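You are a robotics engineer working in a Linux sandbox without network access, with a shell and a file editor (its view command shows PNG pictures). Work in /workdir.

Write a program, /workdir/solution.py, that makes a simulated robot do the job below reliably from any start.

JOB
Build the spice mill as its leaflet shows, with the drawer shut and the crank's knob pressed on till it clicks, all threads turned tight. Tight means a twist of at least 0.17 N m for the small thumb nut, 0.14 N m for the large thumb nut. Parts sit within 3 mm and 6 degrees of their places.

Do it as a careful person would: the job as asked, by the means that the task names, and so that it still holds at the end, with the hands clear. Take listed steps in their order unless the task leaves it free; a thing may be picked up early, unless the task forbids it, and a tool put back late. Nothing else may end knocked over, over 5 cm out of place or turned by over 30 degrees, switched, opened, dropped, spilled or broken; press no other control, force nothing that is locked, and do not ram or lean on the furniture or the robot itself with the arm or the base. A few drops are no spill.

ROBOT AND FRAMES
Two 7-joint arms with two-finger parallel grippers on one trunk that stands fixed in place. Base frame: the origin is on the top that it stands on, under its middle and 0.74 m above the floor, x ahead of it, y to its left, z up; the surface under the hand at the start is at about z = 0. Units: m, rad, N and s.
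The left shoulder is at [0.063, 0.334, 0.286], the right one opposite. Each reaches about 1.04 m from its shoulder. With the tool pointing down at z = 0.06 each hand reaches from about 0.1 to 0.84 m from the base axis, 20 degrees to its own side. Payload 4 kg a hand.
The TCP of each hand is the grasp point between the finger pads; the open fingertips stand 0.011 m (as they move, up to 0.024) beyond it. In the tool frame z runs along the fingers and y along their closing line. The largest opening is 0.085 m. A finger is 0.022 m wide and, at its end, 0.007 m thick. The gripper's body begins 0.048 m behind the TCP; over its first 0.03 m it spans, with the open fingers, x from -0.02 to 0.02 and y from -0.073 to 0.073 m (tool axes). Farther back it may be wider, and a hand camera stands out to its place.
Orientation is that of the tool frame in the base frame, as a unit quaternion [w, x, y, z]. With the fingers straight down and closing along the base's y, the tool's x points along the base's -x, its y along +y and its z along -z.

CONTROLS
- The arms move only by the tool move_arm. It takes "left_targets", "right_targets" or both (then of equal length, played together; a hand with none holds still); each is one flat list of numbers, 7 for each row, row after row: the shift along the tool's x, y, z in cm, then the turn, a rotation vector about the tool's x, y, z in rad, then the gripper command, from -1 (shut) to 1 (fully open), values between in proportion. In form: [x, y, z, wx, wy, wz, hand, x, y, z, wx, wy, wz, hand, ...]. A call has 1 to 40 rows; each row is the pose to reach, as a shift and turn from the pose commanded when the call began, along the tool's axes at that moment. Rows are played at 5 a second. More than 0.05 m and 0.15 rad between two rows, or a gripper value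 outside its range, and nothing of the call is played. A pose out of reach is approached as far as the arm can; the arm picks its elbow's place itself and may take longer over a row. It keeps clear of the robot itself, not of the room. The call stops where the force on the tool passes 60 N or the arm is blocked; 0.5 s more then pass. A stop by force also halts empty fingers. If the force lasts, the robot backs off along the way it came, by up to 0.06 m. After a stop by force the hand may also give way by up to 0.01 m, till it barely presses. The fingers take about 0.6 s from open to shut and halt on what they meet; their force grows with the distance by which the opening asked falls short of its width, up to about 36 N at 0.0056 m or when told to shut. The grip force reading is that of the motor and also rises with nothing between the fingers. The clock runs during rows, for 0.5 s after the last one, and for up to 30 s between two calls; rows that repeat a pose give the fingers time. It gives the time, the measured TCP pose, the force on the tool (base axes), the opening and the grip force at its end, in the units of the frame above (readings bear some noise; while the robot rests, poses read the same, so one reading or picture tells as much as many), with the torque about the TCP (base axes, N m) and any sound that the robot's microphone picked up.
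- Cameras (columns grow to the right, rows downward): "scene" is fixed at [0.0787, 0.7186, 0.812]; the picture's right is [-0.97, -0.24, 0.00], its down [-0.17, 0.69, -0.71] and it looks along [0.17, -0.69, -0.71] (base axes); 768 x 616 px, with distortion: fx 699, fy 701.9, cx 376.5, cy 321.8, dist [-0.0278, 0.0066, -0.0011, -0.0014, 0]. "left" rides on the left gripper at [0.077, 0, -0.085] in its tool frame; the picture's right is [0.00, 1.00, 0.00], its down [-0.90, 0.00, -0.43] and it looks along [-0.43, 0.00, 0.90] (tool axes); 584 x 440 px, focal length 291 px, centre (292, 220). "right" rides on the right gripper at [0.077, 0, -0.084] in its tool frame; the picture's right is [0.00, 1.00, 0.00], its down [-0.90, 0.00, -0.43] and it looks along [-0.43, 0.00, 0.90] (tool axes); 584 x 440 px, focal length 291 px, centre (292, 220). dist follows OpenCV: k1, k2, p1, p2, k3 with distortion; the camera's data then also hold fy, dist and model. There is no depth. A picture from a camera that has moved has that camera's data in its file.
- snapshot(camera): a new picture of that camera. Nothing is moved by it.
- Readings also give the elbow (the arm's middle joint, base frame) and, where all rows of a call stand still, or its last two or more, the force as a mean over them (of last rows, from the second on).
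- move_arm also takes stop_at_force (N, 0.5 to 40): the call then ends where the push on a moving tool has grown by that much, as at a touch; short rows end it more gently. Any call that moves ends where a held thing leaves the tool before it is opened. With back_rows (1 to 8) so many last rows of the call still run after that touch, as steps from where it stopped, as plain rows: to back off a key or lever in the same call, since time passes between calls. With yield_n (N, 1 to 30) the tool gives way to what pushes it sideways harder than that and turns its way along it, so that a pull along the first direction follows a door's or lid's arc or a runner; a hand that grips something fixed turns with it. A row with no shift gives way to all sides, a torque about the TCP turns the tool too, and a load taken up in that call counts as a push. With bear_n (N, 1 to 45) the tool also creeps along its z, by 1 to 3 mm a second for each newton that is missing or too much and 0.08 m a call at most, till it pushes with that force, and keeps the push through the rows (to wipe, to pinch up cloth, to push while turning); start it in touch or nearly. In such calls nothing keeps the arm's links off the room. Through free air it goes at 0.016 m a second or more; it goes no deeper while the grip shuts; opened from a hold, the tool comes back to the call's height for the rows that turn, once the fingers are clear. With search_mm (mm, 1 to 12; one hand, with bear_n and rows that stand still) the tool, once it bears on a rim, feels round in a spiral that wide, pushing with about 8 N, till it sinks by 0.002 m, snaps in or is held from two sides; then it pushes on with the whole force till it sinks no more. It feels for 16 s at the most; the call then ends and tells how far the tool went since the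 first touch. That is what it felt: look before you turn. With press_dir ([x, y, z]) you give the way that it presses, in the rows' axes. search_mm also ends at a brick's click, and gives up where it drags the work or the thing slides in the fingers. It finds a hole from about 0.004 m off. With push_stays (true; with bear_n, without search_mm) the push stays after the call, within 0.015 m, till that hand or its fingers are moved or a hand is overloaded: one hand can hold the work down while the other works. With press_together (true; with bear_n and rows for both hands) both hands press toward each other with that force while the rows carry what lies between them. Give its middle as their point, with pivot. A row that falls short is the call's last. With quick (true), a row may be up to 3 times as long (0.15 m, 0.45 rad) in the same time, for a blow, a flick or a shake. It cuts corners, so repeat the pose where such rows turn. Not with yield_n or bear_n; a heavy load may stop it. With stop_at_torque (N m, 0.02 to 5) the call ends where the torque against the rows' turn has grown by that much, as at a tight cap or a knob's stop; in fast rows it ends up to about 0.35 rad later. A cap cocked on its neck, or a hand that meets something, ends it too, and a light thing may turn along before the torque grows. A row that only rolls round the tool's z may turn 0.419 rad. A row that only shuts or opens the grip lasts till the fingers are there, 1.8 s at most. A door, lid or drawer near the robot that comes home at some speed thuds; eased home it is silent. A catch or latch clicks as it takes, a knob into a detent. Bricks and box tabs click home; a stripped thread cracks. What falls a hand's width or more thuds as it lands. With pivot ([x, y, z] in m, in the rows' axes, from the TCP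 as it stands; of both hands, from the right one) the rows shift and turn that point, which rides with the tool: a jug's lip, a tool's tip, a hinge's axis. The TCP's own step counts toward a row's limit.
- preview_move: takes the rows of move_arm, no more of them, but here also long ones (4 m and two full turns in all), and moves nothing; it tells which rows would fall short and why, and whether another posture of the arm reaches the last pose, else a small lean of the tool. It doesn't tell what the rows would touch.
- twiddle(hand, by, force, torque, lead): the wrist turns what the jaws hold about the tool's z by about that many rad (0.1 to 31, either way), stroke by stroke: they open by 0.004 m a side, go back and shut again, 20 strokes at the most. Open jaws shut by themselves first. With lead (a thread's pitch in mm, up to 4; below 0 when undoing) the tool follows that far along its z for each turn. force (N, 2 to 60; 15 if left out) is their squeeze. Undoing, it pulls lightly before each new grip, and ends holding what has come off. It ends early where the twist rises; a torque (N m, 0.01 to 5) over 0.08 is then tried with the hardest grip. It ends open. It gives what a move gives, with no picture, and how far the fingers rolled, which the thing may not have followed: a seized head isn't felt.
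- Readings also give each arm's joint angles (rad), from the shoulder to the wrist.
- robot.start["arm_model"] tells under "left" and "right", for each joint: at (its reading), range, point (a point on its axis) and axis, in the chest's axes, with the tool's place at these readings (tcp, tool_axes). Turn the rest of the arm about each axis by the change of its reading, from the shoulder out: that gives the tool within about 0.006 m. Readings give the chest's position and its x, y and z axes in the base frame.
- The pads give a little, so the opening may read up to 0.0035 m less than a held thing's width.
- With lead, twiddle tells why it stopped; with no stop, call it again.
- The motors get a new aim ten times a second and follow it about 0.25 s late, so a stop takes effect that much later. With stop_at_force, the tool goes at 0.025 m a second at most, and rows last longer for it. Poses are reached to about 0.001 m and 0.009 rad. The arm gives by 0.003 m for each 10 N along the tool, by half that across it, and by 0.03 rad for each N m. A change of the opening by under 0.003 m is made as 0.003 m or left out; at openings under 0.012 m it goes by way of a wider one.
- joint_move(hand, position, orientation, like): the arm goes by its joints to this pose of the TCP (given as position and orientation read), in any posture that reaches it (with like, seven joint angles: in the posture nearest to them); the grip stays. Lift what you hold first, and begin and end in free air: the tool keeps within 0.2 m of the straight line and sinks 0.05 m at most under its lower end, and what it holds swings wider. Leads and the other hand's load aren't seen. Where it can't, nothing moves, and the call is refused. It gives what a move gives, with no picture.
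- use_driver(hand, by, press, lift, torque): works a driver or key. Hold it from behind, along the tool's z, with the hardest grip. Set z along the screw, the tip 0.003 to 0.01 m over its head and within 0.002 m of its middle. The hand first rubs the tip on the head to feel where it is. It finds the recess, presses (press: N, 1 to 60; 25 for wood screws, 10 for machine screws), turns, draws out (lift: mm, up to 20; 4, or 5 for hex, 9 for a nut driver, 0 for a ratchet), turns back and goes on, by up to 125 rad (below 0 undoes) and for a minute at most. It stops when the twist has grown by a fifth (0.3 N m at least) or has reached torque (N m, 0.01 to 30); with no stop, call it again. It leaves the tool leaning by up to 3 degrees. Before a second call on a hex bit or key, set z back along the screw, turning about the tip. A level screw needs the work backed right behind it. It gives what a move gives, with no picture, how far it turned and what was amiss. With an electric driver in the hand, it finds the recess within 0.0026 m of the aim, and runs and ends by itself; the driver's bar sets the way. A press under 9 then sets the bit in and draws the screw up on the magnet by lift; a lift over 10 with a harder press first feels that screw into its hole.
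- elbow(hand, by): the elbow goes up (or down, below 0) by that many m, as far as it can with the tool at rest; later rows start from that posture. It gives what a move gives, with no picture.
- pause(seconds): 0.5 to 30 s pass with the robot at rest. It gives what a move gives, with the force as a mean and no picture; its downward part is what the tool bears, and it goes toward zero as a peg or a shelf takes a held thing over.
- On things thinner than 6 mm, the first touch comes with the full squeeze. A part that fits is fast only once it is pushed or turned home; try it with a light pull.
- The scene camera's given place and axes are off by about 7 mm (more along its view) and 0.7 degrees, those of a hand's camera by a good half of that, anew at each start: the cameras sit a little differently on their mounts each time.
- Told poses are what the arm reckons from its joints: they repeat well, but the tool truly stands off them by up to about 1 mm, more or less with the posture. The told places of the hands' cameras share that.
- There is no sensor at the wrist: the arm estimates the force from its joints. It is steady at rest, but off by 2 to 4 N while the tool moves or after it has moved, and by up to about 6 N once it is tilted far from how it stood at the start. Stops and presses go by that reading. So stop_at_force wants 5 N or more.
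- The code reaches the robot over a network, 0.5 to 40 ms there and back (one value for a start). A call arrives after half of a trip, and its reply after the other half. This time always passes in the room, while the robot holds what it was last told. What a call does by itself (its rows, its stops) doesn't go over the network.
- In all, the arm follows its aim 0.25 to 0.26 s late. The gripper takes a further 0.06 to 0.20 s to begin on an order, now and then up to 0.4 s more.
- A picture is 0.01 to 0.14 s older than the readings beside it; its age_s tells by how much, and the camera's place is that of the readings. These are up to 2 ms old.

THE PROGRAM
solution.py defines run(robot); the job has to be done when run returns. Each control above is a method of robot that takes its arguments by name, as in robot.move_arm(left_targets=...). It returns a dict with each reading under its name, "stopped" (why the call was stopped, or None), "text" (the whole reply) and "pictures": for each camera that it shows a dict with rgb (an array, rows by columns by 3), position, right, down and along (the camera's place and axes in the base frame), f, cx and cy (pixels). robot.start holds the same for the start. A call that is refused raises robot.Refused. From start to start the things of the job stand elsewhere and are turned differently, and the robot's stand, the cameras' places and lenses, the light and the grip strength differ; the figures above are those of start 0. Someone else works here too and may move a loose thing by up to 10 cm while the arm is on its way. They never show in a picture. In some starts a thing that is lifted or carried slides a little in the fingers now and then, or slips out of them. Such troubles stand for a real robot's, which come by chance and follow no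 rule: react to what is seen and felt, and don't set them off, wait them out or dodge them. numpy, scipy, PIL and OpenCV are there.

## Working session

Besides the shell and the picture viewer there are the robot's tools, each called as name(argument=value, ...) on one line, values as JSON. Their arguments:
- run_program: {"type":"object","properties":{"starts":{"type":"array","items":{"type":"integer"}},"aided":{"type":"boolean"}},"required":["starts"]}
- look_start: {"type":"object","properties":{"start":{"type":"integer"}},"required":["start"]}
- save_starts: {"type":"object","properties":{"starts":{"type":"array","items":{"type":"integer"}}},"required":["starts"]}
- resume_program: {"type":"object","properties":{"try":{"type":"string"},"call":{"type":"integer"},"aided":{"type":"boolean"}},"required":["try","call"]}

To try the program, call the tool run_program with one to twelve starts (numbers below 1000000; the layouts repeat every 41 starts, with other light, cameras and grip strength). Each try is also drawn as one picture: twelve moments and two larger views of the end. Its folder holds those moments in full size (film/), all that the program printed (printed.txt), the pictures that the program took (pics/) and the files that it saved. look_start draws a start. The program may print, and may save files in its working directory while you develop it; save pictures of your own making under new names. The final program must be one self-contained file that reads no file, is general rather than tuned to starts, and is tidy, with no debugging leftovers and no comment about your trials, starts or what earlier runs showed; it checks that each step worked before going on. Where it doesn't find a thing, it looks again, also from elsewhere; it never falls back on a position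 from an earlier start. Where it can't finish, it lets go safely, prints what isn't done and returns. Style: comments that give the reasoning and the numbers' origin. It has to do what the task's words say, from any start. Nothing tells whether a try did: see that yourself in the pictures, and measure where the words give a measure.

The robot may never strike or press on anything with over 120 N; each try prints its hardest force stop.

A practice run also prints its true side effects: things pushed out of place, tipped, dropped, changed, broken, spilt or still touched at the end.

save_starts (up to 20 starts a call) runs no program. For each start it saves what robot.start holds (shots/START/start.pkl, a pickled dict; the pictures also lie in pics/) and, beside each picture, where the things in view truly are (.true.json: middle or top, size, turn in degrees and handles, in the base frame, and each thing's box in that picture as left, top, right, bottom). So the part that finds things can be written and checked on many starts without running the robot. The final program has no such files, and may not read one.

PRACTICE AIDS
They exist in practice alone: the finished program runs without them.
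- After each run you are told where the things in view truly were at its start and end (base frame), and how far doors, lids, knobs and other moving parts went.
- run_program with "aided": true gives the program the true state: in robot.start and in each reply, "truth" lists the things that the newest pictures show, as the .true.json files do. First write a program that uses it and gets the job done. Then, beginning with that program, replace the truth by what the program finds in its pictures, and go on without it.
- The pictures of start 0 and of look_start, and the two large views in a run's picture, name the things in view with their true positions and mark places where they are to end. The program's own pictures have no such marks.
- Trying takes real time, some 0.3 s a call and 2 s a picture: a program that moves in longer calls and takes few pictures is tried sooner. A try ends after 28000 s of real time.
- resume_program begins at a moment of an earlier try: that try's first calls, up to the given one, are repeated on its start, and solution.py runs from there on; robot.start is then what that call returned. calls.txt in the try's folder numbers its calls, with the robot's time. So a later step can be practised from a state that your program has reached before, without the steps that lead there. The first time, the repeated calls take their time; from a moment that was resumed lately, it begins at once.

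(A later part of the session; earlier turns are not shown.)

```bash
cd /workdir; cat > dev/base2.py <<'E'
import numpy as np, cv2, pickle, time
from scipy.spatial.transform import Rotation as Rot
PI=np.pi
def quat_R(q):
    return Rot.from_quat([q[1], q[2], q[3], q[0]]).as_matrix()
def rotv(w): return Rot.from_rotvec(w).as_matrix()
def logR(R): return Rot.from_matrix(R).as_rotvec()
def rz(a): return rotv([0, 0, a])
def ry(a): return rotv([0, a, 0])
def wrap(a): return (a+PI)%(2*PI)-PI
DOWN = np.diag([-1.0, 1.0, -1.0])
CAM = np.array([0.078, 0.0018, -0.0846])
def tool(yaw,tilt=0.0): return rz(yaw)@ry(tilt)@DOWN
SH={'right':np.array([0.06,-0.33]),'left':np.array([0.06,0.33])}
def to_cyl(h,p,R,near):
    d=p[:2]-SH[h]; phi=np.arctan2(d[1],d[0])
    L=rz(-phi)@R; a=L[:,2]
    ax=np.cross([0,0,-1.0],a); n=np.linalg.norm(ax)
    sw=ax/n*np.arctan2(n,-a[2]) if n>1e-9 else np.zeros(3)
    T=rotv(-sw)@L@DOWN
    psi=np.arctan2(T[1,0],T[0,0])
    psi=near+wrap(psi-near)
    return np.array([np.hypot(*d),phi,p[2],sw[0],sw[1],psi])
def from_cyl(h,c):
    p=np.array([SH[h][0]+c[0]*np.cos(c[1]),SH[h][1]+c[0]*np.sin(c[1]),c[2]])
    return p,rz(c[1])@rotv([c[3],c[4],0])@rz(c[5])@DOWN
class Bot:
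    def __init__(s, robot):
        s.r = robot; s.last = robot.start; s.grip = {'left': 1.0, 'right': 1.0}
        s.cmd={h:s.pose(h) for h in s.grip}; s.verbose=True
    def pose(s, h='right'):
        return np.array(s.last[h + '_position']), quat_R(s.last[h + '_orientation'])
    def call(s, name, **k):
        s.last = getattr(s.r, name)(**k)
        return s.last
    def play(s,poses,h='right',grips=None,**k):
        for i in range(0,len(poses),40):
            p0,R0=s.cmd[h]; rows=[]
            for j,(p,R) in enumerate(poses[i:i+40]):
                rows+=list(R0.T@(p-p0)*100)+list(logR(R0.T@R))+[s.grip[h] if grips is None else grips[i+j]]
            r=s.call('move_arm',**{h+'_targets':[float(x) for x in rows]},**k)
            s.cmd[h]=(np.array(p),R)
            p1,R1=s.pose(h)
            if s.verbose: print(h,np.round(p,4),'err',np.round((p1-p)*1000,1),np.round(logR(R1@R.T),3),r['stopped'],'F',r[h+'_contact_force'],r[h+'_ft_torque'],'gap',r[h+'_finger_gap'],r[h+'_finger_force'],'t',r['clock'],'q',np.round(r[h+'_joint angles'],2),{k:v for k,v in r.items() if not k.startswith(('left_','right_','chest','text','pict','stopped','clock','left joints','right joints'))})
            if r['stopped'] or np.linalg.norm(p1-p)>0.004 or k.get('bear_n') or k.get('yield_n'): s.cmd[h]=(p1,R1)
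            if r['stopped']: break
        if grips is not None: s.grip[h]=grips[-1]
        return r
    def line(s,p,R=None,h='right',step=0.04,turn=0.13,hold=0,grip=None,**k):
        p0,R0=s.cmd[h]; p=np.array(p,float)
        if R is None: R=R0
        if grip is not None: s.grip[h]=grip
        w=logR(R0.T@R)
        n=max(1,int(np.ceil(max(np.linalg.norm(p-p0)/step,np.linalg.norm(w)/turn))))
        return s.play([(p0+(p-p0)*i/n,R0@rotv(w*i/n)) for i in range(1,n+1)]+[(p,R)]*hold,h,**k)
    def swing(s,p,R,h='right',step=0.04,turn=0.14):
        q7=s.last[h+'_joint angles'][6]
        a=to_cyl(h,*s.cmd[h],q7-PI if h=='right' else -q7-PI+2*PI*0)
        b=to_cyl(h,np.array(p,float),R,-PI)
        if h=='left':
            a=to_cyl(h,*s.cmd[h],0); b=to_cyl(h,np.array(p,float),R,a[5])
        else:
            for alt in (b[5]+2*PI,b[5]-2*PI):
                if -2*PI-0.15<alt<0.15 and abs(alt-a[5])<abs(b[5]-a[5]): b[5]=alt
        for n in range(1,200):
            P=[from_cyl(h,a+(b-a)*i/n) for i in range(n+1)]
            if all(np.linalg.norm(u[0]-v[0])<=step and np.linalg.norm(logR(u[1].T@v[1]))<=turn for u,v in zip(P,P[1:])) and abs(b[5]-a[5])/n<0.5: break
        if s.verbose: print('psi %.2f -> %.2f'%(a[5],b[5]),end=' ')
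        return s.play(P[1:],h)
    def snap(s, name=None, cam='right'):
        r = s.r.snapshot(camera=cam)
        pic = dict(r['pictures'][cam])
        if name:
            if cam != 'scene': pic['tcp'], pic['R'] = s.pose(cam); pic['gap']=s.last[cam+'_finger_gap']
            pickle.dump(pic, open(name + '.pkl', 'wb'))
            cv2.imwrite(name + '.png', pic['rgb'][:, :, ::-1])
        return pic
def rect(p,z,x0=-0.05,x1=0.8,y0=-1.0,y1=0.6,res=0.004):
    X,Y=np.meshgrid(np.arange(x1,x0,-res),np.arange(y1,y0,-res),indexing='ij')
    d=np.stack([X,Y,np.full_like(X,z)],-1)-p['position']
    a=d@p['along'];u=p['cx']+p['f']*(d@p['right'])/a;v=p['cy']+p['f']*(d@p['down'])/a
    u[a<0.01]=-9
    return cv2.remap(p['rgb'],u.astype('f4'),v.astype('f4'),cv2.INTER_LINEAR),X,Y
def rough_mill(p):
    im,X,Y=rect(p,0.06);im=im.astype('f4')+1
    r,g,b=im[...,0],im[...,1],im[...,2]
    m=((r/g>1.45)&(r/b>1.9)&(r<140)&(r>25)&(X<0.56)).astype('f4')
    sc=cv2.blur(m,(45,21))*2-cv2.blur(m,(75,51))*2
    i=np.unravel_index(sc.argmax(),sc.shape)
    return X[i],Y[i]
def clip_r(p,lo,hi):
    p=np.array(p,float);d=p[:2]-SH['right'];r=np.hypot(*d)
    p[:2]=SH['right']+d*np.clip(r,lo,hi)/r
    return p
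E
cat > dev/e3.py <<'E'
def run(robot):
    b = Bot(robot)
    mx,my=rough_mill(robot.start['pictures']['right'])
    print('mill',mx,my)
    b.swing([0.12,0.66,0.45],tool(1.39+0.75),h='left')
    p,R=b.pose()
    b.swing([mx-0.02,my+0.02,0.39],tool(0))
    b.snap('s0')
    Z=0.30
    for k,(x,y,yaw) in enumerate([(0.477,my+0.25,0),(0.49,my,0),(0.47,my-0.22,0),(0.25,my-0.25,PI),(0.25,my,PI),(0.24,my+0.27,PI)]):
        b.swing(clip_r([x,y,Z],0.2,0.62),tool(yaw))
        b.snap('s%d'%(k+1))
    for k,(dx,dy,z,yaw,tilt) in enumerate([(-0.02,0,0.26,PI,0),(0,-0.03,0.25,-PI/2,0),(0,0.03,0.25,PI/2,0),(0.0,0,0.25,0,0),(-0.08,0,0.25,0,-0.3),(0.05,0,0.25,0,0.4)]):
        b.swing([mx+dx,my+dy,z],tool(yaw,tilt))
        b.snap('m%d'%k)
    b.line([mx+0.05,my,0.25],grip=-1,hold=4)
    b.snap('shut')
E
cat dev/base2.py dev/e3.py > solution.py
```

```text
(no output)
```

run_program(starts=[0,5,7,16,17,22])

```text
start 0: the program ran to its end; ended at 50 s after 29 calls; force stops 0; side effects: none; picture: runs/005_start0/film.png
truly, at the start (base frame, m): mill drawer middle [0.228, 0.168, 0.019], turned 116.0 degrees; lower burr middle [0.155, -0.204, 0.007], turned 97.0 degrees; copper bush middle [0.431, -0.26, 0.005], turned 90.0 degrees; upper burr middle [0.244, -0.009, 0.051], turned 142.0 degrees; green burr ring middle [0.46, -0.33, 0.018], turned -109.0 degrees; hopper middle [0.378, 0.215, 0.023], turned -83.0 degrees; pillar middle [0.426, -0.012, 0.018], turned 20.0 degrees; red fibre washer middle [0.235, 0.082, 0.004], turned -166.0 degrees; pillar middle [0.247, -0.095, 0.018], turned -42.0 degrees; red fibre washer middle [0.478, 0.079, 0.004], turned -12.0 degrees; hopper lid middle [0.448, -0.121, 0.011], turned -146.0 degrees; crank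 middle [0.366, -0.284, 0.014], turned 71.0 degrees; steel collar middle [0.249, -0.28, 0.004], turned -37.0 degrees; small thumb nut middle [0.182, 0.076, 0.007], turned 83.0 degrees; small thumb nut middle [0.248, 0.344, 0.007], turned 76.0 degrees; large thumb nut middle [0.251, -0.157, 0.007], turned -129.0 degrees
truly, at the end (base frame, m): mill drawer middle [0.228, 0.168, 0.019], turned 116.0 degrees; lower burr middle [0.155, -0.204, 0.007], turned 97.0 degrees; copper bush middle [0.431, -0.26, 0.005], turned 90.0 degrees; upper burr middle [0.244, -0.009, 0.051], turned 142.0 degrees; green burr ring middle [0.46, -0.33, 0.018], turned -109.0 degrees; hopper middle [0.378, 0.215, 0.023], turned -83.0 degrees; pillar middle [0.426, -0.012, 0.018], turned 20.0 degrees; red fibre washer middle [0.235, 0.082, 0.004], turned -166.0 degrees; pillar middle [0.247, -0.095, 0.018], turned -42.0 degrees; red fibre washer middle [0.478, 0.079, 0.004], turned -12.0 degrees; hopper lid middle [0.448, -0.121, 0.011], turned -146.0 degrees; crank middle [0.366, -0.284, 0.014], turned 71.0 degrees; steel collar middle [0.249, -0.28, 0.004], turned -37.0 degrees; small thumb nut middle [0.182, 0.076, 0.007], turned 83.0 degrees; small thumb nut middle [0.248, 0.344, 0.007], turned 76.0 degrees; large thumb nut middle [0.251, -0.157, 0.007], turned -129.0 degrees
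4  0.84  0.55  0.64 -0.4   1.73  2.41] {}
psi -0.89 -> -0.55 right [ 0.49  -0.068  0.3  ] err [ 0.4  1.1 -0.4] [-0.     0.002 -0.   ] None F [1.4, -1.1, 2.5] [0.17, 0.21, 0.04] gap 0.0851 0.0 t 13.0 q [ 0.9   0.52  0.62  1.26 -0.29  1.45  2.83] {}
psi -0.55 -> -0.10 right [ 0.47  -0.288  0.3  ] err [-0.2  0.4  0.3] [ 0.002 -0.002  0.002] None F [0.1, 1.6, 1.1] [-0.21, 0.29, -0.09] gap 0.0851 0.1 t 14.8 q [ 0.15  0.26  0.07  1.58 -0.02  1.3   3.06] {}
psi -0.10 -> -3.20 right [ 0.2596 -0.3174  0.3   ] err [-0.4  1.1 -0.3] [-0.002 -0.002 -0.   ] None F [1.3, -0.9, 0.1] [0.25, 0.26, 0.06] gap 0.0851 0.0 t 20.1 q [ 0.11 -0.25  0.03  2.09  0.01  1.3  -0.08] {}
psi -3.20 -> -4.08 right [ 0.25  -0.068  0.3  ] err [ 0.3 -1.1  0. ] [-0.    -0.004  0.002] None F [1.8, 0.0, 2.7] [0.02, 0.42, -0.04] gap 0.0851 0.0 t 23.0 q [ 0.48  0.08 -0.49  1.82  0.04  1.26 -0.98] {}
psi -4.08 -> -4.39 right [0.24  0.202 0.3  ] err [-0.6 -0.3 -0.3] [-0.002 -0.002 -0.   ] None F [0.1, -1.5, -1.1] [0.36, -0.07, 0.07] gap 0.0851 0.0 t 25.2 q [ 1.04  0.67 -0.46  0.98  0.28  1.54 -1.42] {}
psi -4.39 -> -3.96 right [ 0.304 -0.068  0.26 ] err [ 0.4  0.5 -0.3] [ 0.    -0.002  0.002] None F [-0.1, 1.6, 1.4] [-0.23, 0.06, -0.05] gap 0.0851 0.1 t 28.1 q [ 0.44  0.2  -0.45  1.82  0.1   1.14 -0.92] {}
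psi -3.96 -> -2.29 right [ 0.324 -0.098  0.25 ] err [ 0.1  0.6 -0.1] [ 0.003 -0.003  0.003] None F [-0.2, -0.3, 1.1] [-0.07, 0.23, -0.09] gap 0.0851 0.1 t 31.0 q [ 0.17  0.22 -0.66  1.85  0.15  1.11  0.69] {}
psi -2.29 -> -5.55 right [ 0.324 -0.038  0.25 ] err [0.2 0.8 0.5] [ 0.001 -0.004  0.003] None F [-0.1, -0.1, 2.1] [0.11, -0.07, 0.02] gap 0.0851 0.0 t 36.2 q [ 0.74  0.26 -0.12  1.74  0.04  1.13 -2.44] {}
psi -5.55 -> -0.78 right [ 0.324 -0.068  0.25 ] err [0.  0.6 0.1] [0.002 0.004 0.   ] None F [0.9, 0.6, 1.4] [0.08, 0.16, 0.03] gap 0.0851 0.1 t 43.5 q [-0.06  0.45 -1.18  1.78  0.44  1.21  1.9 ] {}
psi -0.78 -> -0.96 right [ 0.244 -0.068  0.25 ] err [-0.3  0.  -0.4] [ 0.002 -0.003  0.   ] None F [1.4, 0.0, -0.1] [0.28, 0.27, -0.02] gap 0.0851 0.0 t 44.7 q [ 0.08  0.12 -1.23  2.07  0.48  1.    1.58] {}
psi -0.96 -> -0.70 right [ 0.374 -0.068  0.25 ] err [-0.5 -0.2  0.9] [-0.003 -0.001  0.005] None F [-1.1, -1.1, 2.4] [0.07, -0.13, -0.17] gap 0.0851 0.1 t 47.2 q [-0.02  0.79 -1.12  1.38  0.36  1.59  2.08] {}
right [ 0.374 -0.068  0.25 ] err [-0.5 -0.1  0.8] [-0.003 -0.001  0.005] None F [-1.2, -1.1, 2.4] [0.08, -0.13, -0.18] gap 0.0 29.4 t 49.5 q [-0.02  0.79 -1.12  1.38  0.36  1.59  2.08] {}

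start 5: the program ran to its end; ended at 56 s after 30 calls; force stops 0; side effects: none; picture: runs/005_start5/film.png
truly, at the start (base frame, m): mill drawer middle [0.104, 0.221, 0.019], turned 11.0 degrees; lower burr middle [0.157, -0.187, 0.007], turned -15.0 degrees; copper bush middle [0.428, -0.167, 0.005], turned -66.0 degrees; upper burr middle [0.529, -0.318, 0.051], turned -50.0 degrees; green burr ring middle [0.224, -0.037, 0.018], turned -109.0 degrees; hopper middle [0.35, 0.178, 0.023], turned -90.0 degrees; pillar middle [0.264, -0.187, 0.018], turned 74.0 degrees; red fibre washer middle [0.201, 0.182, 0.004], turned -22.0 degrees; pillar middle [0.444, 0.03, 0.018], turned 40.0 degrees; red fibre washer middle [0.258, 0.096, 0.004], turned 93.0 degrees; hopper lid middle [0.179, 0.091, 0.011], turned -92.0 degrees; crank middle [0.393, -0.296, 0.014], turned -110.0 degrees; steel collar middle [0.161, -0.299, 0.004], turned -44.0 degrees; small thumb nut middle [0.45, 0.292, 0.007], turned -95.0 degrees; small thumb nut middle [0.444, 0.121, 0.007], turned -51.0 degrees; large thumb nut middle [0.509, -0.398, 0.007], turned -99.0 degrees
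truly, at the end (base frame, m): mill drawer middle [0.104, 0.221, 0.019], turned 11.0 degrees; lower burr middle [0.157, -0.187, 0.007], turned -15.0 degrees; copper bush middle [0.428, -0.167, 0.005], turned -66.0 degrees; upper burr middle [0.529, -0.318, 0.051], turned -50.0 degrees; green burr ring middle [0.224, -0.037, 0.018], turned -109.0 degrees; hopper middle [0.35, 0.178, 0.023], turned -90.0 degrees; pillar middle [0.264, -0.187, 0.018], turned 74.0 degrees; red fibre washer middle [0.201, 0.182, 0.004], turned -22.0 degrees; pillar middle [0.444, 0.03, 0.018], turned 40.0 degrees; red fibre washer middle [0.258, 0.096, 0.004], turned 93.0 degrees; hopper lid middle [0.179, 0.091, 0.011], turned -92.0 degrees; crank middle [0.393, -0.296, 0.014], turned -110.0 degrees; steel collar middle [0.161, -0.299, 0.004], turned -44.0 degrees; small thumb nut middle [0.45, 0.292, 0.007], turned -95.0 degrees; small thumb nut middle [0.444, 0.121, 0.007], turned -51.0 degrees; large thumb nut middle [0.509, -0.398, 0.007], turned -99.0 degrees
   0.83 -0.14  0.61  0.1   1.7   2.26] {}
psi -0.84 -> -0.47 right [ 0.49  -0.112  0.3  ] err [ 0.  -0.5  0. ] [ 0.     0.    -0.002] None F [-3.5, -3.3, 2.1] [0.5, -0.49, 0.12] gap 0.0851 0.0 t 20.4 q [ 0.37  0.43 -0.15  1.33  0.06  1.38  2.62] {}
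psi -0.47 -> 0.00 right [ 0.47  -0.332  0.3  ] err [-0.5 -0.5  0.9] [-0.    -0.002 -0.002] None F [-0.7, -1.8, 2.2] [0.26, -0.09, 0.03] gap 0.0851 0.0 t 22.1 q [-0.25  0.27 -0.32  1.57  0.09  1.31  3.06] {}
psi 0.00 -> -2.97 right [ 0.2572 -0.3632  0.3   ] err [-0.6  0.1 -0.2] [-0.002  0.004 -0.002] None F [-1.2, 0.4, 1.4] [0.02, -0.11, 0.01] gap 0.0851 0.0 t 27.3 q [-0.38 -0.25 -0.16  2.08 -0.04  1.3   0.24] {}
psi -2.97 -> -4.00 right [ 0.25  -0.112  0.3  ] err [-0.1 -1.3  0.1] [-0.002  0.004  0.002] None F [-2.6, -2.6, 0.1] [0.33, -0.49, 0.05] gap 0.0851 0.0 t 30.2 q [ 0.   -0.   -0.83  1.89 -0.    1.26 -0.83] {}
psi -4.00 -> -4.36 right [0.24  0.158 0.3  ] err [ 0.1 -0.4 -0.9] [-0.008  0.006  0.004] None F [1.5, -0.6, 2.2] [0.07, 0.22, 0.15] gap 0.0851 0.1 t 32.3 q [ 0.81  0.65 -0.81  1.16  0.45  1.52 -1.53] {}
psi -4.36 -> -3.84 right [ 0.32  -0.112  0.26 ] err [-0.2  0.3 -0.2] [-0.002  0.004  0.002] None F [0.3, -0.2, 0.9] [0.02, -0.04, 0.06] gap 0.0851 0.1 t 35.4 q [-0.08  0.24 -0.94  1.85  0.21  1.16 -0.93] {}
psi -3.84 -> -2.16 right [ 0.34  -0.142  0.25 ] err [ 0.3 -0.3 -0.2] [0.001 0.004 0.003] None F [-1.9, -2.3, 0.4] [0.36, -0.17, 0.04] gap 0.0851 0.0 t 38.3 q [-0.41  0.44 -1.37  1.88  0.46  1.21  0.46] {}
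psi -2.16 -> -5.44 right [ 0.34  -0.082  0.25 ] err [0.1 0.3 0. ] [ 0.003  0.    -0.004] None F [-1.6, -0.7, 1.0] [0.02, -0.29, 0.03] gap 0.0851 0.0 t 43.5 q [ 0.28  0.26 -0.55  1.79  0.15  1.13 -2.45] {}
psi -5.44 -> -0.66 right [ 0.34  -0.112  0.25 ] err [ 0.1  0.8 -0.8] [ 0.004 -0.002  0.002] None F [-2.2, -1.2, 1.4] [0.15, -0.4, 0.09] gap 0.0851 0.0 t 50.8 q [-0.27  0.86 -1.75  1.83  0.84  1.53  1.53] {}
psi -0.66 -> -0.83 right [ 0.26  -0.112  0.25 ] err [ 0.   0.1 -0.3] [-0.004 -0.007  0.001] None F [-2.3, -0.5, 2.6] [0.1, -0.13, 0.2] gap 0.0851 0.0 t 51.9 q [-0.22  0.55 -1.86  2.14  0.86  1.34  1.17] {}
psi -0.83 -> -0.58 right [ 0.39  -0.112  0.25 ] err [ 0.1  0.2 -0.1] [-0.003  0.003 -0.004] None F [1.0, -1.8, 1.2] [0.21, -0.09, -0.19] gap 0.0851 0.1 t 53.8 q [-0.18  1.08 -1.62  1.4   0.7   1.8   1.81] {}
right [ 0.39  -0.112  0.25 ] err [ 0.   0.1 -0.2] [-0.002  0.001 -0.002] None F [1.0, -1.9, 1.3] [0.21, -0.09, -0.2] gap 0.0 35.7 t 56.1 q [-0.18  1.08 -1.62  1.4   0.7   1.8   1.81] {}

start 7: the program ran to its end; ended at 60 s after 31 calls; force stops 0; side effects: none; picture: runs/005_start7/film.png
truly, at the start (base frame, m): mill drawer middle [0.207, -0.055, 0.019], turned 27.0 degrees; lower burr middle [0.28, -0.412, 0.007], turned 33.0 degrees; copper bush middle [0.39, -0.478, 0.005], turned 113.0 degrees; upper burr middle [0.621, -0.579, 0.051], turned 160.0 degrees; green burr ring middle [0.126, -0.555, 0.018], turned -47.0 degrees; hopper middle [0.463, -0.055, 0.023], turned -113.0 degrees; pillar middle [0.499, -0.505, 0.018], turned -79.0 degrees; red fibre washer middle [0.526, -0.247, 0.004], turned -78.0 degrees; pillar middle [0.088, -0.409, 0.018], turned 102.0 degrees; red fibre washer middle [0.09, -0.198, 0.004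], turned 145.0 degrees; hopper lid middle [0.274, -0.208, 0.011], turned -110.0 degrees; crank middle [0.182, -0.384, 0.014], turned -110.0 degrees; steel collar middle [0.259, -0.314, 0.004], turned 82.0 degrees; small thumb nut middle [0.492, -0.3, 0.007], turned -179.0 degrees; small thumb nut middle [0.182, -0.234, 0.007], turned 15.0 degrees; large thumb nut middle [0.4, -0.594, 0.007], turned 88.0 degrees
truly, at the end (base frame, m): mill drawer middle [0.207, -0.055, 0.019], turned 27.0 degrees; lower burr middle [0.28, -0.412, 0.007], turned 33.0 degrees; copper bush middle [0.39, -0.478, 0.005], turned 113.0 degrees; upper burr middle [0.621, -0.579, 0.051], turned 160.0 degrees; hopper middle [0.463, -0.055, 0.023], turned -113.0 degrees; pillar middle [0.499, -0.505, 0.018], turned -79.0 degrees; red fibre washer middle [0.526, -0.247, 0.004], turned -78.0 degrees; red fibre washer middle [0.09, -0.198, 0.004], turned 145.0 degrees; hopper lid middle [0.274, -0.208, 0.011], turned -110.0 degrees; crank middle [0.182, -0.384, 0.014], turned -110.0 degrees; steel collar middle [0.259, -0.314, 0.004], turned 82.0 degrees; small thumb nut middle [0.492, -0.3, 0.007], turned -179.0 degrees; small thumb nut middle [0.182, -0.234, 0.007], turned 15.0 degrees; large thumb nut middle [0.4, -0.594, 0.007], turned 88.0 degrees; crank knob middle [0.34, -0.516, 0.013], turned 165.0 degrees; spice mill leaflet middle [0.656, -0.279, 0.133], turned -90.0 degrees
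t the shoulder); short by 0.011 m and 0.017 rad)'}
psi -0.15 -> -5.83 right [ 0.481  -0.4997  0.3001] err [-1.9  0.4  0.7] [-0.005 -0.004 -0.008] None F [0.7, 0.4, -0.5] [-0.11, 0.0, 0.0] gap 0.0852 0.1 t 28.9 q [-2.8  -0.88 -1.42  1.42 -0.9   1.78 -1.24] {}
right [ 0.47  -0.528  0.3  ] err [-1.4  0.   1.2] [-0.008 -0.    -0.006] None F [0.0, 1.1, 0.2] [-0.24, 0.02, 0.08] gap 0.0852 0.0 t 30.4 q [-2.88 -0.89 -1.42  1.41 -0.9   1.78 -1.87] {}
psi -5.83 -> -2.27 right [ 0.25  -0.558  0.3  ] err [-1.8  1.5  1.1] [-0.004 -0.002  0.002] None F [1.9, -0.5, -1.1] [0.13, 0.26, -0.05] gap 0.0852 0.1 t 35.7 q [-2.7  -0.06 -1.7   1.87 -0.06  1.26  1.01] {}
psi -2.27 -> -3.26 right [ 0.2587 -0.307   0.3   ] err [-1.1  1.3 -0.3] [-0.008 -0.002 -0.004] None F [0.9, -1.8, -0.8] [0.21, 0.01, 0.06] gap 0.0852 0.1 t 38.1 q [-2.43  0.27 -2.64  2.08  0.14  1.3  -0.27] {}
psi -3.26 -> -4.16 right [ 0.24  -0.038  0.3  ] err [ 0.8  1.5 -2.5] [-0.008 -0.002 -0.004] None F [0.4, -1.4, 0.5] [0.06, 0.0, -0.07] gap 0.0852 0.1 t 40.7 q [-1.73 -0.14 -2.62  1.76 -0.06  1.27 -0.88] {}
psi -4.16 -> -3.21 right [ 0.368 -0.308  0.26 ] err [-0.5  0.3 -0.6] [-0.006  0.    -0.004] None F [0.3, -0.9, 0.3] [0.07, 0.2, -0.02] gap 0.0852 0.2 t 43.2 q [-2.32 -0.11 -2.25  1.94 -0.09  1.13  0.11] {}
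psi -3.21 -> -1.55 right [ 0.388 -0.338  0.25 ] err [0.  0.8 0. ] [-0.007 -0.001 -0.003] None F [-1.1, -0.1, -0.4] [-0.11, -0.07, 0.05] gap 0.0852 0.1 t 46.2 q [-2.56 -0.17 -2.38  1.92 -0.12  1.11  1.8 ] {}
psi -1.55 -> -4.87 right [ 0.388 -0.278  0.25 ] err [0.1 0.6 0. ] [-0.01  -0.001 -0.011] None F [0.5, -1.5, -1.7] [0.14, -0.03, -0.02] gap 0.0852 0.0 t 51.4 q [-2.   -0.34 -1.82  1.9  -0.35  1.18 -1.27] {}
psi -4.87 -> -6.35 right [ 0.388 -0.308  0.25 ] err [ 0.2 -0.1 -0.7] [-0.008 -0.002 -0.008] None F [1.0, -1.2, -2.2] [0.09, 0.06, 0.05] gap 0.0852 0.1 t 54.5 q [-2.03 -0.67 -1.4   1.91 -0.66  1.4  -2.35] {}
psi -6.35 -> -6.37 right [ 0.308 -0.308  0.25 ] err [-0.6  0.5 -0.5] [-0.001 -0.003 -0.006] None F [2.0, -0.5, 0.7] [0.15, 0.3, 0.01] gap 0.0852 0.2 t 55.8 q [-1.46 -0.67 -0.76  2.32 -0.71  1.18 -2.16] {}
psi -6.37 -> -6.34 right [ 0.438 -0.308  0.25 ] err [ 0.2 -0.3 -0.7] [-0.011  0.001 -0.004] None F [-1.0, -3.2, -1.0] [0.27, -0.27, -0.16] gap 0.0852 0.0 t 57.6 q [-2.47 -0.87 -1.77  1.41 -0.59  1.84 -2.46] {}
right [ 0.438 -0.308  0.25 ] err [ 0.2  0.  -0.4] [-0.007 -0.001 -0.005] None F [-1.1, -2.6, -1.0] [0.21, -0.27, -0.05] gap 0.0 29.3 t 59.8 q [-2.47 -0.87 -1.76  1.41 -0.59  1.84 -2.46] {}

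start 16: the program ran to its end; ended at 61 s after 30 calls; force stops 0; side effects: none; picture: runs/005_start16/film.png
truly, at the start (base frame, m): mill drawer middle [0.27, 0.019, 0.019], turned -10.0 degrees; lower burr middle [0.496, -0.449, 0.007], turned -177.0 degrees; copper bush middle [0.201, -0.387, 0.005], turned -78.0 degrees; upper burr middle [0.484, -0.33, 0.051], turned -48.0 degrees; green burr ring middle [0.091, -0.431, 0.018], turned 108.0 degrees; hopper middle [0.391, 0.031, 0.023], turned -90.0 degrees; pillar middle [0.303, -0.176, 0.018], turned -104.0 degrees; red fibre washer middle [0.197, 0.067, 0.004], turned -54.0 degrees; pillar middle [0.246, -0.456, 0.018], turned -106.0 degrees; red fibre washer middle [0.311, 0.17, 0.004], turned -160.0 degrees; hopper lid middle [0.502, 0.023, 0.011], turned 168.0 degrees; crank middle [0.416, -0.438, 0.014], turned -88.0 degrees; steel collar middle [0.246, -0.24, 0.004], turned -29.0 degrees; small thumb nut middle [0.518, -0.182, 0.007], turned 157.0 degrees; small thumb nut middle [0.297, 0.125, 0.007], turned 70.0 degrees; large thumb nut middle [0.269, -0.375, 0.007], turned 68.0 degrees
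truly, at the end (base frame, m): mill drawer middle [0.27, 0.019, 0.019], turned -10.0 degrees; lower burr middle [0.496, -0.449, 0.007], turned -177.0 degrees; copper bush middle [0.201, -0.387, 0.005], turned -78.0 degrees; upper burr middle [0.484, -0.33, 0.051], turned -48.0 degrees; green burr ring middle [0.091, -0.431, 0.018], turned 108.0 degrees; hopper middle [0.391, 0.031, 0.023], turned -90.0 degrees; pillar middle [0.303, -0.176, 0.018], turned -104.0 degrees; red fibre washer middle [0.197, 0.067, 0.004], turned -54.0 degrees; pillar middle [0.246, -0.456, 0.018], turned -106.0 degrees; red fibre washer middle [0.311, 0.17, 0.004], turned -160.0 degrees; hopper lid middle [0.502, 0.023, 0.011], turned 168.0 degrees; crank middle [0.416, -0.438, 0.014], turned -88.0 degrees; steel collar middle [0.246, -0.24, 0.004], turned -29.0 degrees; small thumb nut middle [0.518, -0.182, 0.007], turned 157.0 degrees; small thumb nut middle [0.297, 0.125, 0.007], turned 70.0 degrees; large thumb nut middle [0.269, -0.375, 0.007], turned 68.0 degrees
3, 0.05, -0.1] gap 0.0853 0.1 t 24.6 q [ 2.43 -0.33  2.51  1.55  0.2   1.32 -2.39] {'stops so far': 1}
right [ 0.47  -0.436  0.3  ] err [-0.2 -0.1  0.5] [-0.002 -0.002 -0.   ] None F [0.1, 0.4, -0.5] [0.0, 0.17, -0.03] gap 0.0853 0.0 t 26.2 q [ 2.48 -0.3   2.66  1.56  0.14  1.31 -2.98] {'stops so far': 1}
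psi -6.03 -> -2.52 right [ 0.25  -0.466  0.3  ] err [ 0.1  0.3 -0.2] [-0.    -0.006  0.004] None F [0.0, -0.5, 1.9] [0.16, 0.11, -0.14] gap 0.0853 0.1 t 31.4 q [ 1.85  0.21  2.7   2.04 -0.1   1.29  0.89] {'stops so far': 1}
psi -2.52 -> -3.68 right [ 0.25  -0.216  0.3  ] err [-0.2  0.2 -0.6] [-0.002 -0.004  0.002] None F [0.3, -1.0, 0.5] [0.14, 0.2, 0.05] gap 0.0853 0.1 t 33.5 q [ 2.1   0.6   2.33  2.08 -0.42  1.5   0.35] {'stops so far': 1}
psi -3.68 -> -4.27 right [0.24  0.054 0.3  ] err [ 0.8 -0.4  0.1] [ 0.  0. -0.] None F [-0.3, -1.2, 0.1] [0.26, 0.06, -0.04] gap 0.0853 0.0 t 36.5 q [ 2.    0.75  1.69  1.57 -0.75  1.65 -0.35] {'stops so far': 1}
psi -4.27 -> -3.51 right [ 0.356 -0.216  0.26 ] err [-0.3 -0.1 -0.1] [ 0.  0. -0.] None F [-0.7, -0.4, -0.2] [0.02, 0.01, -0.09] gap 0.0853 0.0 t 39.6 q [ 1.61  0.47  1.74  1.97 -0.48  1.3   0.3 ] {'stops so far': 1}
psi -3.51 -> -1.83 right [ 0.376 -0.246  0.25 ] err [ 0.4 -0.6  0.3] [-0.001  0.001  0.003] None F [-1.0, 1.3, 1.3] [-0.12, 0.14, -0.13] gap 0.0853 0.1 t 42.6 q [ 1.28  0.2   1.21  1.96 -0.2   1.12  1.59] {'stops so far': 1}
psi -1.83 -> -5.14 right [ 0.376 -0.186  0.25 ] err [ 0.7 -0.5  0.2] [-0.004 -0.001  0.   ] None F [-0.9, -2.4, -0.4] [0.31, -0.02, -0.1] gap 0.0853 0.0 t 47.8 q [ 1.42  0.92  1.97  1.91 -0.83  1.66 -0.91] {'stops so far': 1}
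psi -5.14 -> -0.35 right [ 0.376 -0.216  0.25 ] err [ 0.1 -0.1 -0.1] [0.004 0.    0.004] None F [0.5, 0.5, -0.5] [-0.08, 0.26, -0.11] gap 0.0853 0.0 t 55.2 q [ 1.09  0.16  0.87  1.93 -0.14  1.11  2.99] {'stops so far': 1}
psi -0.35 -> -0.45 right [ 0.296 -0.216  0.25 ] err [-0.4 -0.5  0.2] [ 0.004 -0.007  0.001] None F [1.7, -0.4, 0.5] [-0.07, 0.33, 0.01] gap 0.0853 0.0 t 56.7 q [ 1.13 -0.26  0.36  2.31  0.39  0.89  2.15] {'stops so far': 1}
psi -0.45 -> -0.30 right [ 0.426 -0.216  0.25 ] err [ 0.5 -0.1 -0.5] [0.    0.003 0.002] None F [-0.3, -0.9, -0.3] [0.16, 0.0, 0.05] gap 0.0853 0.0 t 58.8 q [ 0.41  0.52  0.3   1.44 -0.2   1.6   3.06] {'stops so far': 1}
right [ 0.426 -0.216  0.25 ] err [ 0.5 -0.4  0. ] [0.002 0.001 0.002] None F [0.5, -0.6, 0.0] [0.2, 0.11, -0.03] gap 0.0 33.0 t 61.0 q [ 0.41  0.52  0.3   1.44 -0.2   1.6   3.06] {'stops so far': 1}

start 17: the program ran to its end; ended at 49 s after 29 calls; force stops 0; side effects: none; picture: runs/005_start17/film.png
truly, at the start (base frame, m): mill drawer middle [0.238, -0.373, 0.019], turned -30.0 degrees; lower burr middle [0.295, -0.849, 0.007], turned -64.0 degrees; copper bush middle [0.298, -0.681, 0.005], turned -176.0 degrees; upper burr middle [0.53, -0.485, 0.051], turned -58.0 degrees; green burr ring middle [0.266, -0.498, 0.018], turned 72.0 degrees; hopper middle [0.349, -0.317, 0.023], turned -91.0 degrees; pillar middle [0.284, -0.724, 0.018], turned -16.0 degrees; red fibre washer middle [0.444, -0.187, 0.004], turned -149.0 degrees; pillar middle [0.152, -0.703, 0.018], turned 132.0 degrees; red fibre washer middle [0.354, -0.169, 0.004], turned 48.0 degrees; hopper lid middle [0.46, -0.362, 0.011], turned -1.0 degrees; crank middle [0.224, -0.701, 0.014], turned 90.0 degrees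; steel collar middle [0.455, -0.741, 0.004], turned 29.0 degrees; small thumb nut middle [0.185, -0.526, 0.007], turned -86.0 degrees; small thumb nut middle [0.068, -0.452, 0.007], turned 173.0 degrees; large thumb nut middle [0.452, -0.811, 0.007], turned 62.0 degrees
truly, at the end (base frame, m): mill drawer middle [0.238, -0.373, 0.019], turned -30.0 degrees; lower burr middle [0.295, -0.849, 0.007], turned -64.0 degrees; copper bush middle [0.298, -0.681, 0.005], turned -176.0 degrees; upper burr middle [0.53, -0.485, 0.051], turned -58.0 degrees; green burr ring middle [0.266, -0.498, 0.018], turned 72.0 degrees; hopper middle [0.349, -0.317, 0.023], turned -91.0 degrees; pillar middle [0.284, -0.724, 0.018], turned -16.0 degrees; red fibre washer middle [0.444, -0.187, 0.004], turned -149.0 degrees; pillar middle [0.152, -0.703, 0.018], turned 132.0 degrees; red fibre washer middle [0.354, -0.169, 0.004], turned 48.0 degrees; hopper lid middle [0.46, -0.362, 0.011], turned -1.0 degrees; crank middle [0.224, -0.701, 0.014], turned 90.0 degrees; steel collar middle [0.455, -0.741, 0.004], turned 29.0 degrees; small thumb nut middle [0.185, -0.526, 0.007], turned -86.0 degrees; small thumb nut middle [0.068, -0.452, 0.007], turned 173.0 degrees; large thumb nut middle [0.452, -0.811, 0.007], turned 62.0 degrees
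.5 q [ 0.44  0.29  0.51  1.57 -0.14  1.32 -3.06] {}
psi -6.35 -> -5.81 right [ 0.49  -0.552  0.3  ] err [0.4 1.1 0.5] [0. 0. 0.] None F [1.0, -0.7, -1.8] [0.07, 0.29, -0.06] gap 0.0853 0.0 t 15.2 q [-0.11  0.46  0.6   1.35 -0.26  1.41 -2.44] {}
psi -5.81 -> -5.46 right [ 0.47  -0.772  0.3  ] err [-0.1  0.6  0. ] [ 0.002  0.    -0.   ] None F [0.1, -0.1, 1.6] [0.03, 0.14, 0.08] gap 0.0853 0.1 t 17.1 q [-0.62  0.78  0.58  0.77 -0.4   1.67 -2.13] {}
psi -5.46 -> -1.95 right [ 0.25  -0.802  0.3  ] err [ 0.4 -0.1 -0.1] [-0.006 -0.002  0.004] None F [1.2, -2.0, 0.4] [0.39, 0.14, -0.13] gap 0.0853 0.0 t 23.1 q [-1.22  0.49 -0.04  1.24  0.02  1.41  1.18] {}
psi -1.95 -> -2.28 right [ 0.25  -0.552  0.3  ] err [ 0.  -0.2 -0.2] [-0.004 -0.002 -0.   ] None F [1.3, -1.9, -1.1] [0.36, 0.03, -0.21] gap 0.0853 0.1 t 25.2 q [-1.03 -0.01 -0.16  1.9  -0.    1.25  0.87] {}
psi -2.28 -> -3.40 right [ 0.2532 -0.2785  0.3   ] err [-0.4  0.5 -0.6] [-0.006 -0.004 -0.   ] None F [0.6, -1.2, 0.9] [0.2, 0.11, -0.12] gap 0.0853 0.2 t 27.6 q [-0.72 -0.34 -0.66  2.08 -0.21  1.34  0.14] {}
psi -3.40 -> -2.51 right [ 0.364 -0.552  0.26 ] err [0.3 1.  0.7] [-0.002 -0.002  0.   ] None F [1.6, -1.6, 1.3] [0.15, 0.2, -0.19] gap 0.0853 0.0 t 30.9 q [-1.03  0.25 -0.49  1.76  0.13  1.16  0.5 ] {}
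psi -2.51 -> -0.91 right [ 0.384 -0.582  0.25 ] err [ 0.3 -0.2  0.7] [-0.    -0.003 -0.003] None F [1.7, -0.5, 1.9] [0.13, 0.24, 0.07] gap 0.0853 0.0 t 34.6 q [-1.23  0.41 -0.8   1.67  0.31  1.19  1.93] {}
psi -0.91 -> -4.18 right [ 0.384 -0.522  0.25 ] err [-0.8  0.1  0.6] [ 0.001 -0.004 -0.003] None F [1.1, 0.7, 0.4] [-0.06, 0.09, -0.23] gap 0.0853 0.1 t 39.8 q [-0.68  0.23 -0.17  1.8   0.04  1.12 -1.08] {}
psi -4.18 -> -5.68 right [ 0.384 -0.552  0.25 ] err [ 0.2  0.2 -0.1] [ 0.    -0.004  0.002] None F [0.8, 0.3, -0.5] [-0.15, 0.13, -0.01] gap 0.0853 0.0 t 42.7 q [-0.53  0.26  0.09  1.75 -0.03  1.13 -2.51] {}
psi -5.68 -> -5.54 right [ 0.304 -0.552  0.25 ] err [-0.3  0.4  0.7] [-0.004 -0.003  0.001] None F [1.5, -0.3, 1.8] [0.02, 0.31, -0.11] gap 0.0853 0.0 t 43.9 q [-0.78 -0.01  0.19  2.12 -0.32  0.88 -1.98] {}
psi -5.54 -> -5.75 right [ 0.434 -0.552  0.25 ] err [-1.4 -0.4  0.9] [ 0.002 -0.001 -0.002] None F [0.8, -0.5, -2.0] [0.08, 0.13, -0.03] gap 0.0853 0.0 t 46.5 q [-0.39  0.61  0.08  1.27  0.13  1.63 -2.7 ] {}
right [ 0.434 -0.552  0.25 ] err [0.1 0.3 0.9] [ 0.002 -0.001 -0.002] None F [-0.5, -1.0, -1.1] [0.12, -0.04, -0.09] gap 0.0 25.3 t 49.4 q [-0.38  0.61  0.08  1.26  0.13  1.63 -2.7 ] {}

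start 22: the program ran to its end; ended at 49 s after 29 calls; force stops 0; side effects: none; picture: runs/005_start22/film.png
truly, at the start (base frame, m): mill drawer middle [0.227, 0.093, 0.019], turned -161.0 degrees; lower burr middle [0.483, -0.241, 0.007], turned -134.0 degrees; copper bush middle [0.174, -0.244, 0.005], turned 81.0 degrees; upper burr middle [0.114, -0.076, 0.051], turned -129.0 degrees; green burr ring middle [0.303, -0.25, 0.018], turned -162.0 degrees; hopper middle [0.365, 0.174, 0.023], turned -94.0 degrees; pillar middle [0.252, -0.108, 0.018], turned -16.0 degrees; red fibre washer middle [0.191, 0.181, 0.004], turned 158.0 degrees; pillar middle [0.425, -0.373, 0.018], turned 159.0 degrees; red fibre washer middle [0.086, 0.182, 0.004], turned -62.0 degrees; hopper lid middle [0.519, 0.247, 0.011], turned 167.0 degrees; crank middle [0.487, -0.131, 0.014], turned 98.0 degrees; steel collar middle [0.235, -0.006, 0.004], turned -41.0 degrees; small thumb nut middle [0.099, 0.094, 0.007], turned -9.0 degrees; small thumb nut middle [0.458, 0.107, 0.007], turned -135.0 degrees; large thumb nut middle [0.384, -0.248, 0.007], turned 168.0 degrees
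truly, at the end (base frame, m): mill drawer middle [0.227, 0.093, 0.019], turned -161.0 degrees; lower burr middle [0.483, -0.241, 0.007], turned -134.0 degrees; copper bush middle [0.174, -0.244, 0.005], turned 81.0 degrees; upper burr middle [0.114, -0.076, 0.051], turned -129.0 degrees; green burr ring middle [0.303, -0.25, 0.018], turned -162.0 degrees; hopper middle [0.365, 0.174, 0.023], turned -94.0 degrees; pillar middle [0.252, -0.108, 0.018], turned -16.0 degrees; red fibre washer middle [0.191, 0.181, 0.004], turned 158.0 degrees; pillar middle [0.425, -0.373, 0.018], turned 159.0 degrees; red fibre washer middle [0.086, 0.182, 0.004], turned -62.0 degrees; hopper lid middle [0.519, 0.247, 0.011], turned 167.0 degrees; crank middle [0.487, -0.131, 0.014], turned 98.0 degrees; steel collar middle [0.235, -0.006, 0.004], turned -41.0 degrees; small thumb nut middle [0.099, 0.094, 0.007], turned -9.0 degrees; small thumb nut middle [0.458, 0.107, 0.007], turned -135.0 degrees; large thumb nut middle [0.384, -0.248, 0.007], turned 168.0 degrees
ap 0.0853 0.0 t 9.8 q [ 0.92  0.82  0.1   0.63 -0.08  1.69  2.29] {}
psi -0.89 -> -0.55 right [ 0.49  -0.068  0.3  ] err [0.5 0.2 0.5] [ 0.  0. -0.] None F [0.0, 0.7, -1.3] [-0.07, 0.17, 0.14] gap 0.0853 0.1 t 12.3 q [ 0.63  0.48  0.14  1.25 -0.06  1.41  2.65] {}
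psi -0.55 -> -0.10 right [ 0.47  -0.288  0.3  ] err [0.2 0.1 0.3] [ 0.002 -0.002  0.   ] None F [0.8, -0.2, -1.7] [0.06, 0.24, -0.01] gap 0.0853 0.1 t 14.1 q [ 0.15  0.26  0.07  1.58 -0.02  1.3   3.06] {}
psi -0.10 -> -3.20 right [ 0.2596 -0.3174  0.3   ] err [-0.3  0.4 -0.1] [ 0.002  0.002 -0.   ] None F [0.1, 0.7, 0.0] [-0.22, 0.03, -0.03] gap 0.0853 0.0 t 19.3 q [ 0.11 -0.25  0.04  2.09  0.01  1.3  -0.07] {}
psi -3.20 -> -4.08 right [ 0.25  -0.068  0.3  ] err [-0.2 -0.3  0.2] [0.002 0.002 0.004] None F [0.6, -0.4, -0.1] [0.01, 0.11, 0.19] gap 0.0853 0.1 t 22.2 q [ 0.48  0.08 -0.48  1.81  0.04  1.26 -0.98] {}
psi -4.08 -> -4.39 right [0.24  0.202 0.3  ] err [-0.1 -0.6  0.2] [-0.002  0.002  0.004] None F [-0.4, -0.9, -0.3] [0.06, -0.06, 0.02] gap 0.0853 0.1 t 24.3 q [ 1.04  0.67 -0.46  0.98  0.28  1.54 -1.41] {}
psi -4.39 -> -3.92 right [ 0.324 -0.068  0.26 ] err [0.5 0.6 0.4] [0.002 0.002 0.004] None F [0.3, 0.8, 0.8] [-0.01, 0.27, 0.03] gap 0.0853 0.1 t 27.2 q [ 0.42  0.24 -0.44  1.77  0.11  1.16 -0.89] {}
psi -3.92 -> -2.26 right [ 0.344 -0.098  0.25 ] err [0.3 0.3 0.2] [-0.001 -0.001  0.   ] None F [0.4, -0.2, -0.8] [0.03, 0.22, 0.19] gap 0.0853 0.0 t 30.2 q [ 0.1   0.28 -0.73  1.8   0.21  1.13  0.67] {}
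psi -2.26 -> -5.51 right [ 0.344 -0.038  0.25 ] err [0.5 0.  0.1] [-0.001 -0.004  0.003] None F [0.8, 0.1, 0.2] [-0.13, 0.16, 0.08] gap 0.0853 0.0 t 36.1 q [ 0.71  0.3  -0.12  1.7   0.04  1.15 -2.4 ] {}
psi -5.51 -> -0.75 right [ 0.344 -0.068  0.25 ] err [ 0.2 -0.2  0.1] [ 0.006 -0.004 -0.002] None F [0.1, 1.0, -0.7] [-0.14, 0.15, 0.05] gap 0.0853 0.1 t 43.5 q [-0.08  0.5  -1.2   1.75  0.49  1.24  1.89] {}
psi -0.75 -> -0.91 right [ 0.264 -0.068  0.25 ] err [-0.5 -0.6  0.3] [ 0.001 -0.003 -0.004] None F [0.0, -1.1, -0.9] [0.04, 0.06, 0.17] gap 0.0853 0.2 t 44.6 q [ 0.04  0.17 -1.25  2.05  0.54  1.02  1.58] {}
psi -0.91 -> -0.67 right [ 0.394 -0.068  0.25 ] err [ 0.4 -0.4 -0.1] [0.009 0.001 0.002] None F [0.4, 0.0, -0.4] [-0.02, 0.09, 0.03] gap 0.0853 0.0 t 46.4 q [-0.02  0.83 -1.12  1.31  0.39  1.63  2.1 ] {}
right [ 0.394 -0.068  0.25 ] err [ 0.4 -0.7  0.1] [-0.002  0.001  0.002] None F [0.5, -0.3, -0.3] [0.08, 0.13, 0.02] gap 0.0 27.1 t 48.5 q [-0.01  0.83 -1.12  1.31  0.39  1.64  2.1 ] {}
```

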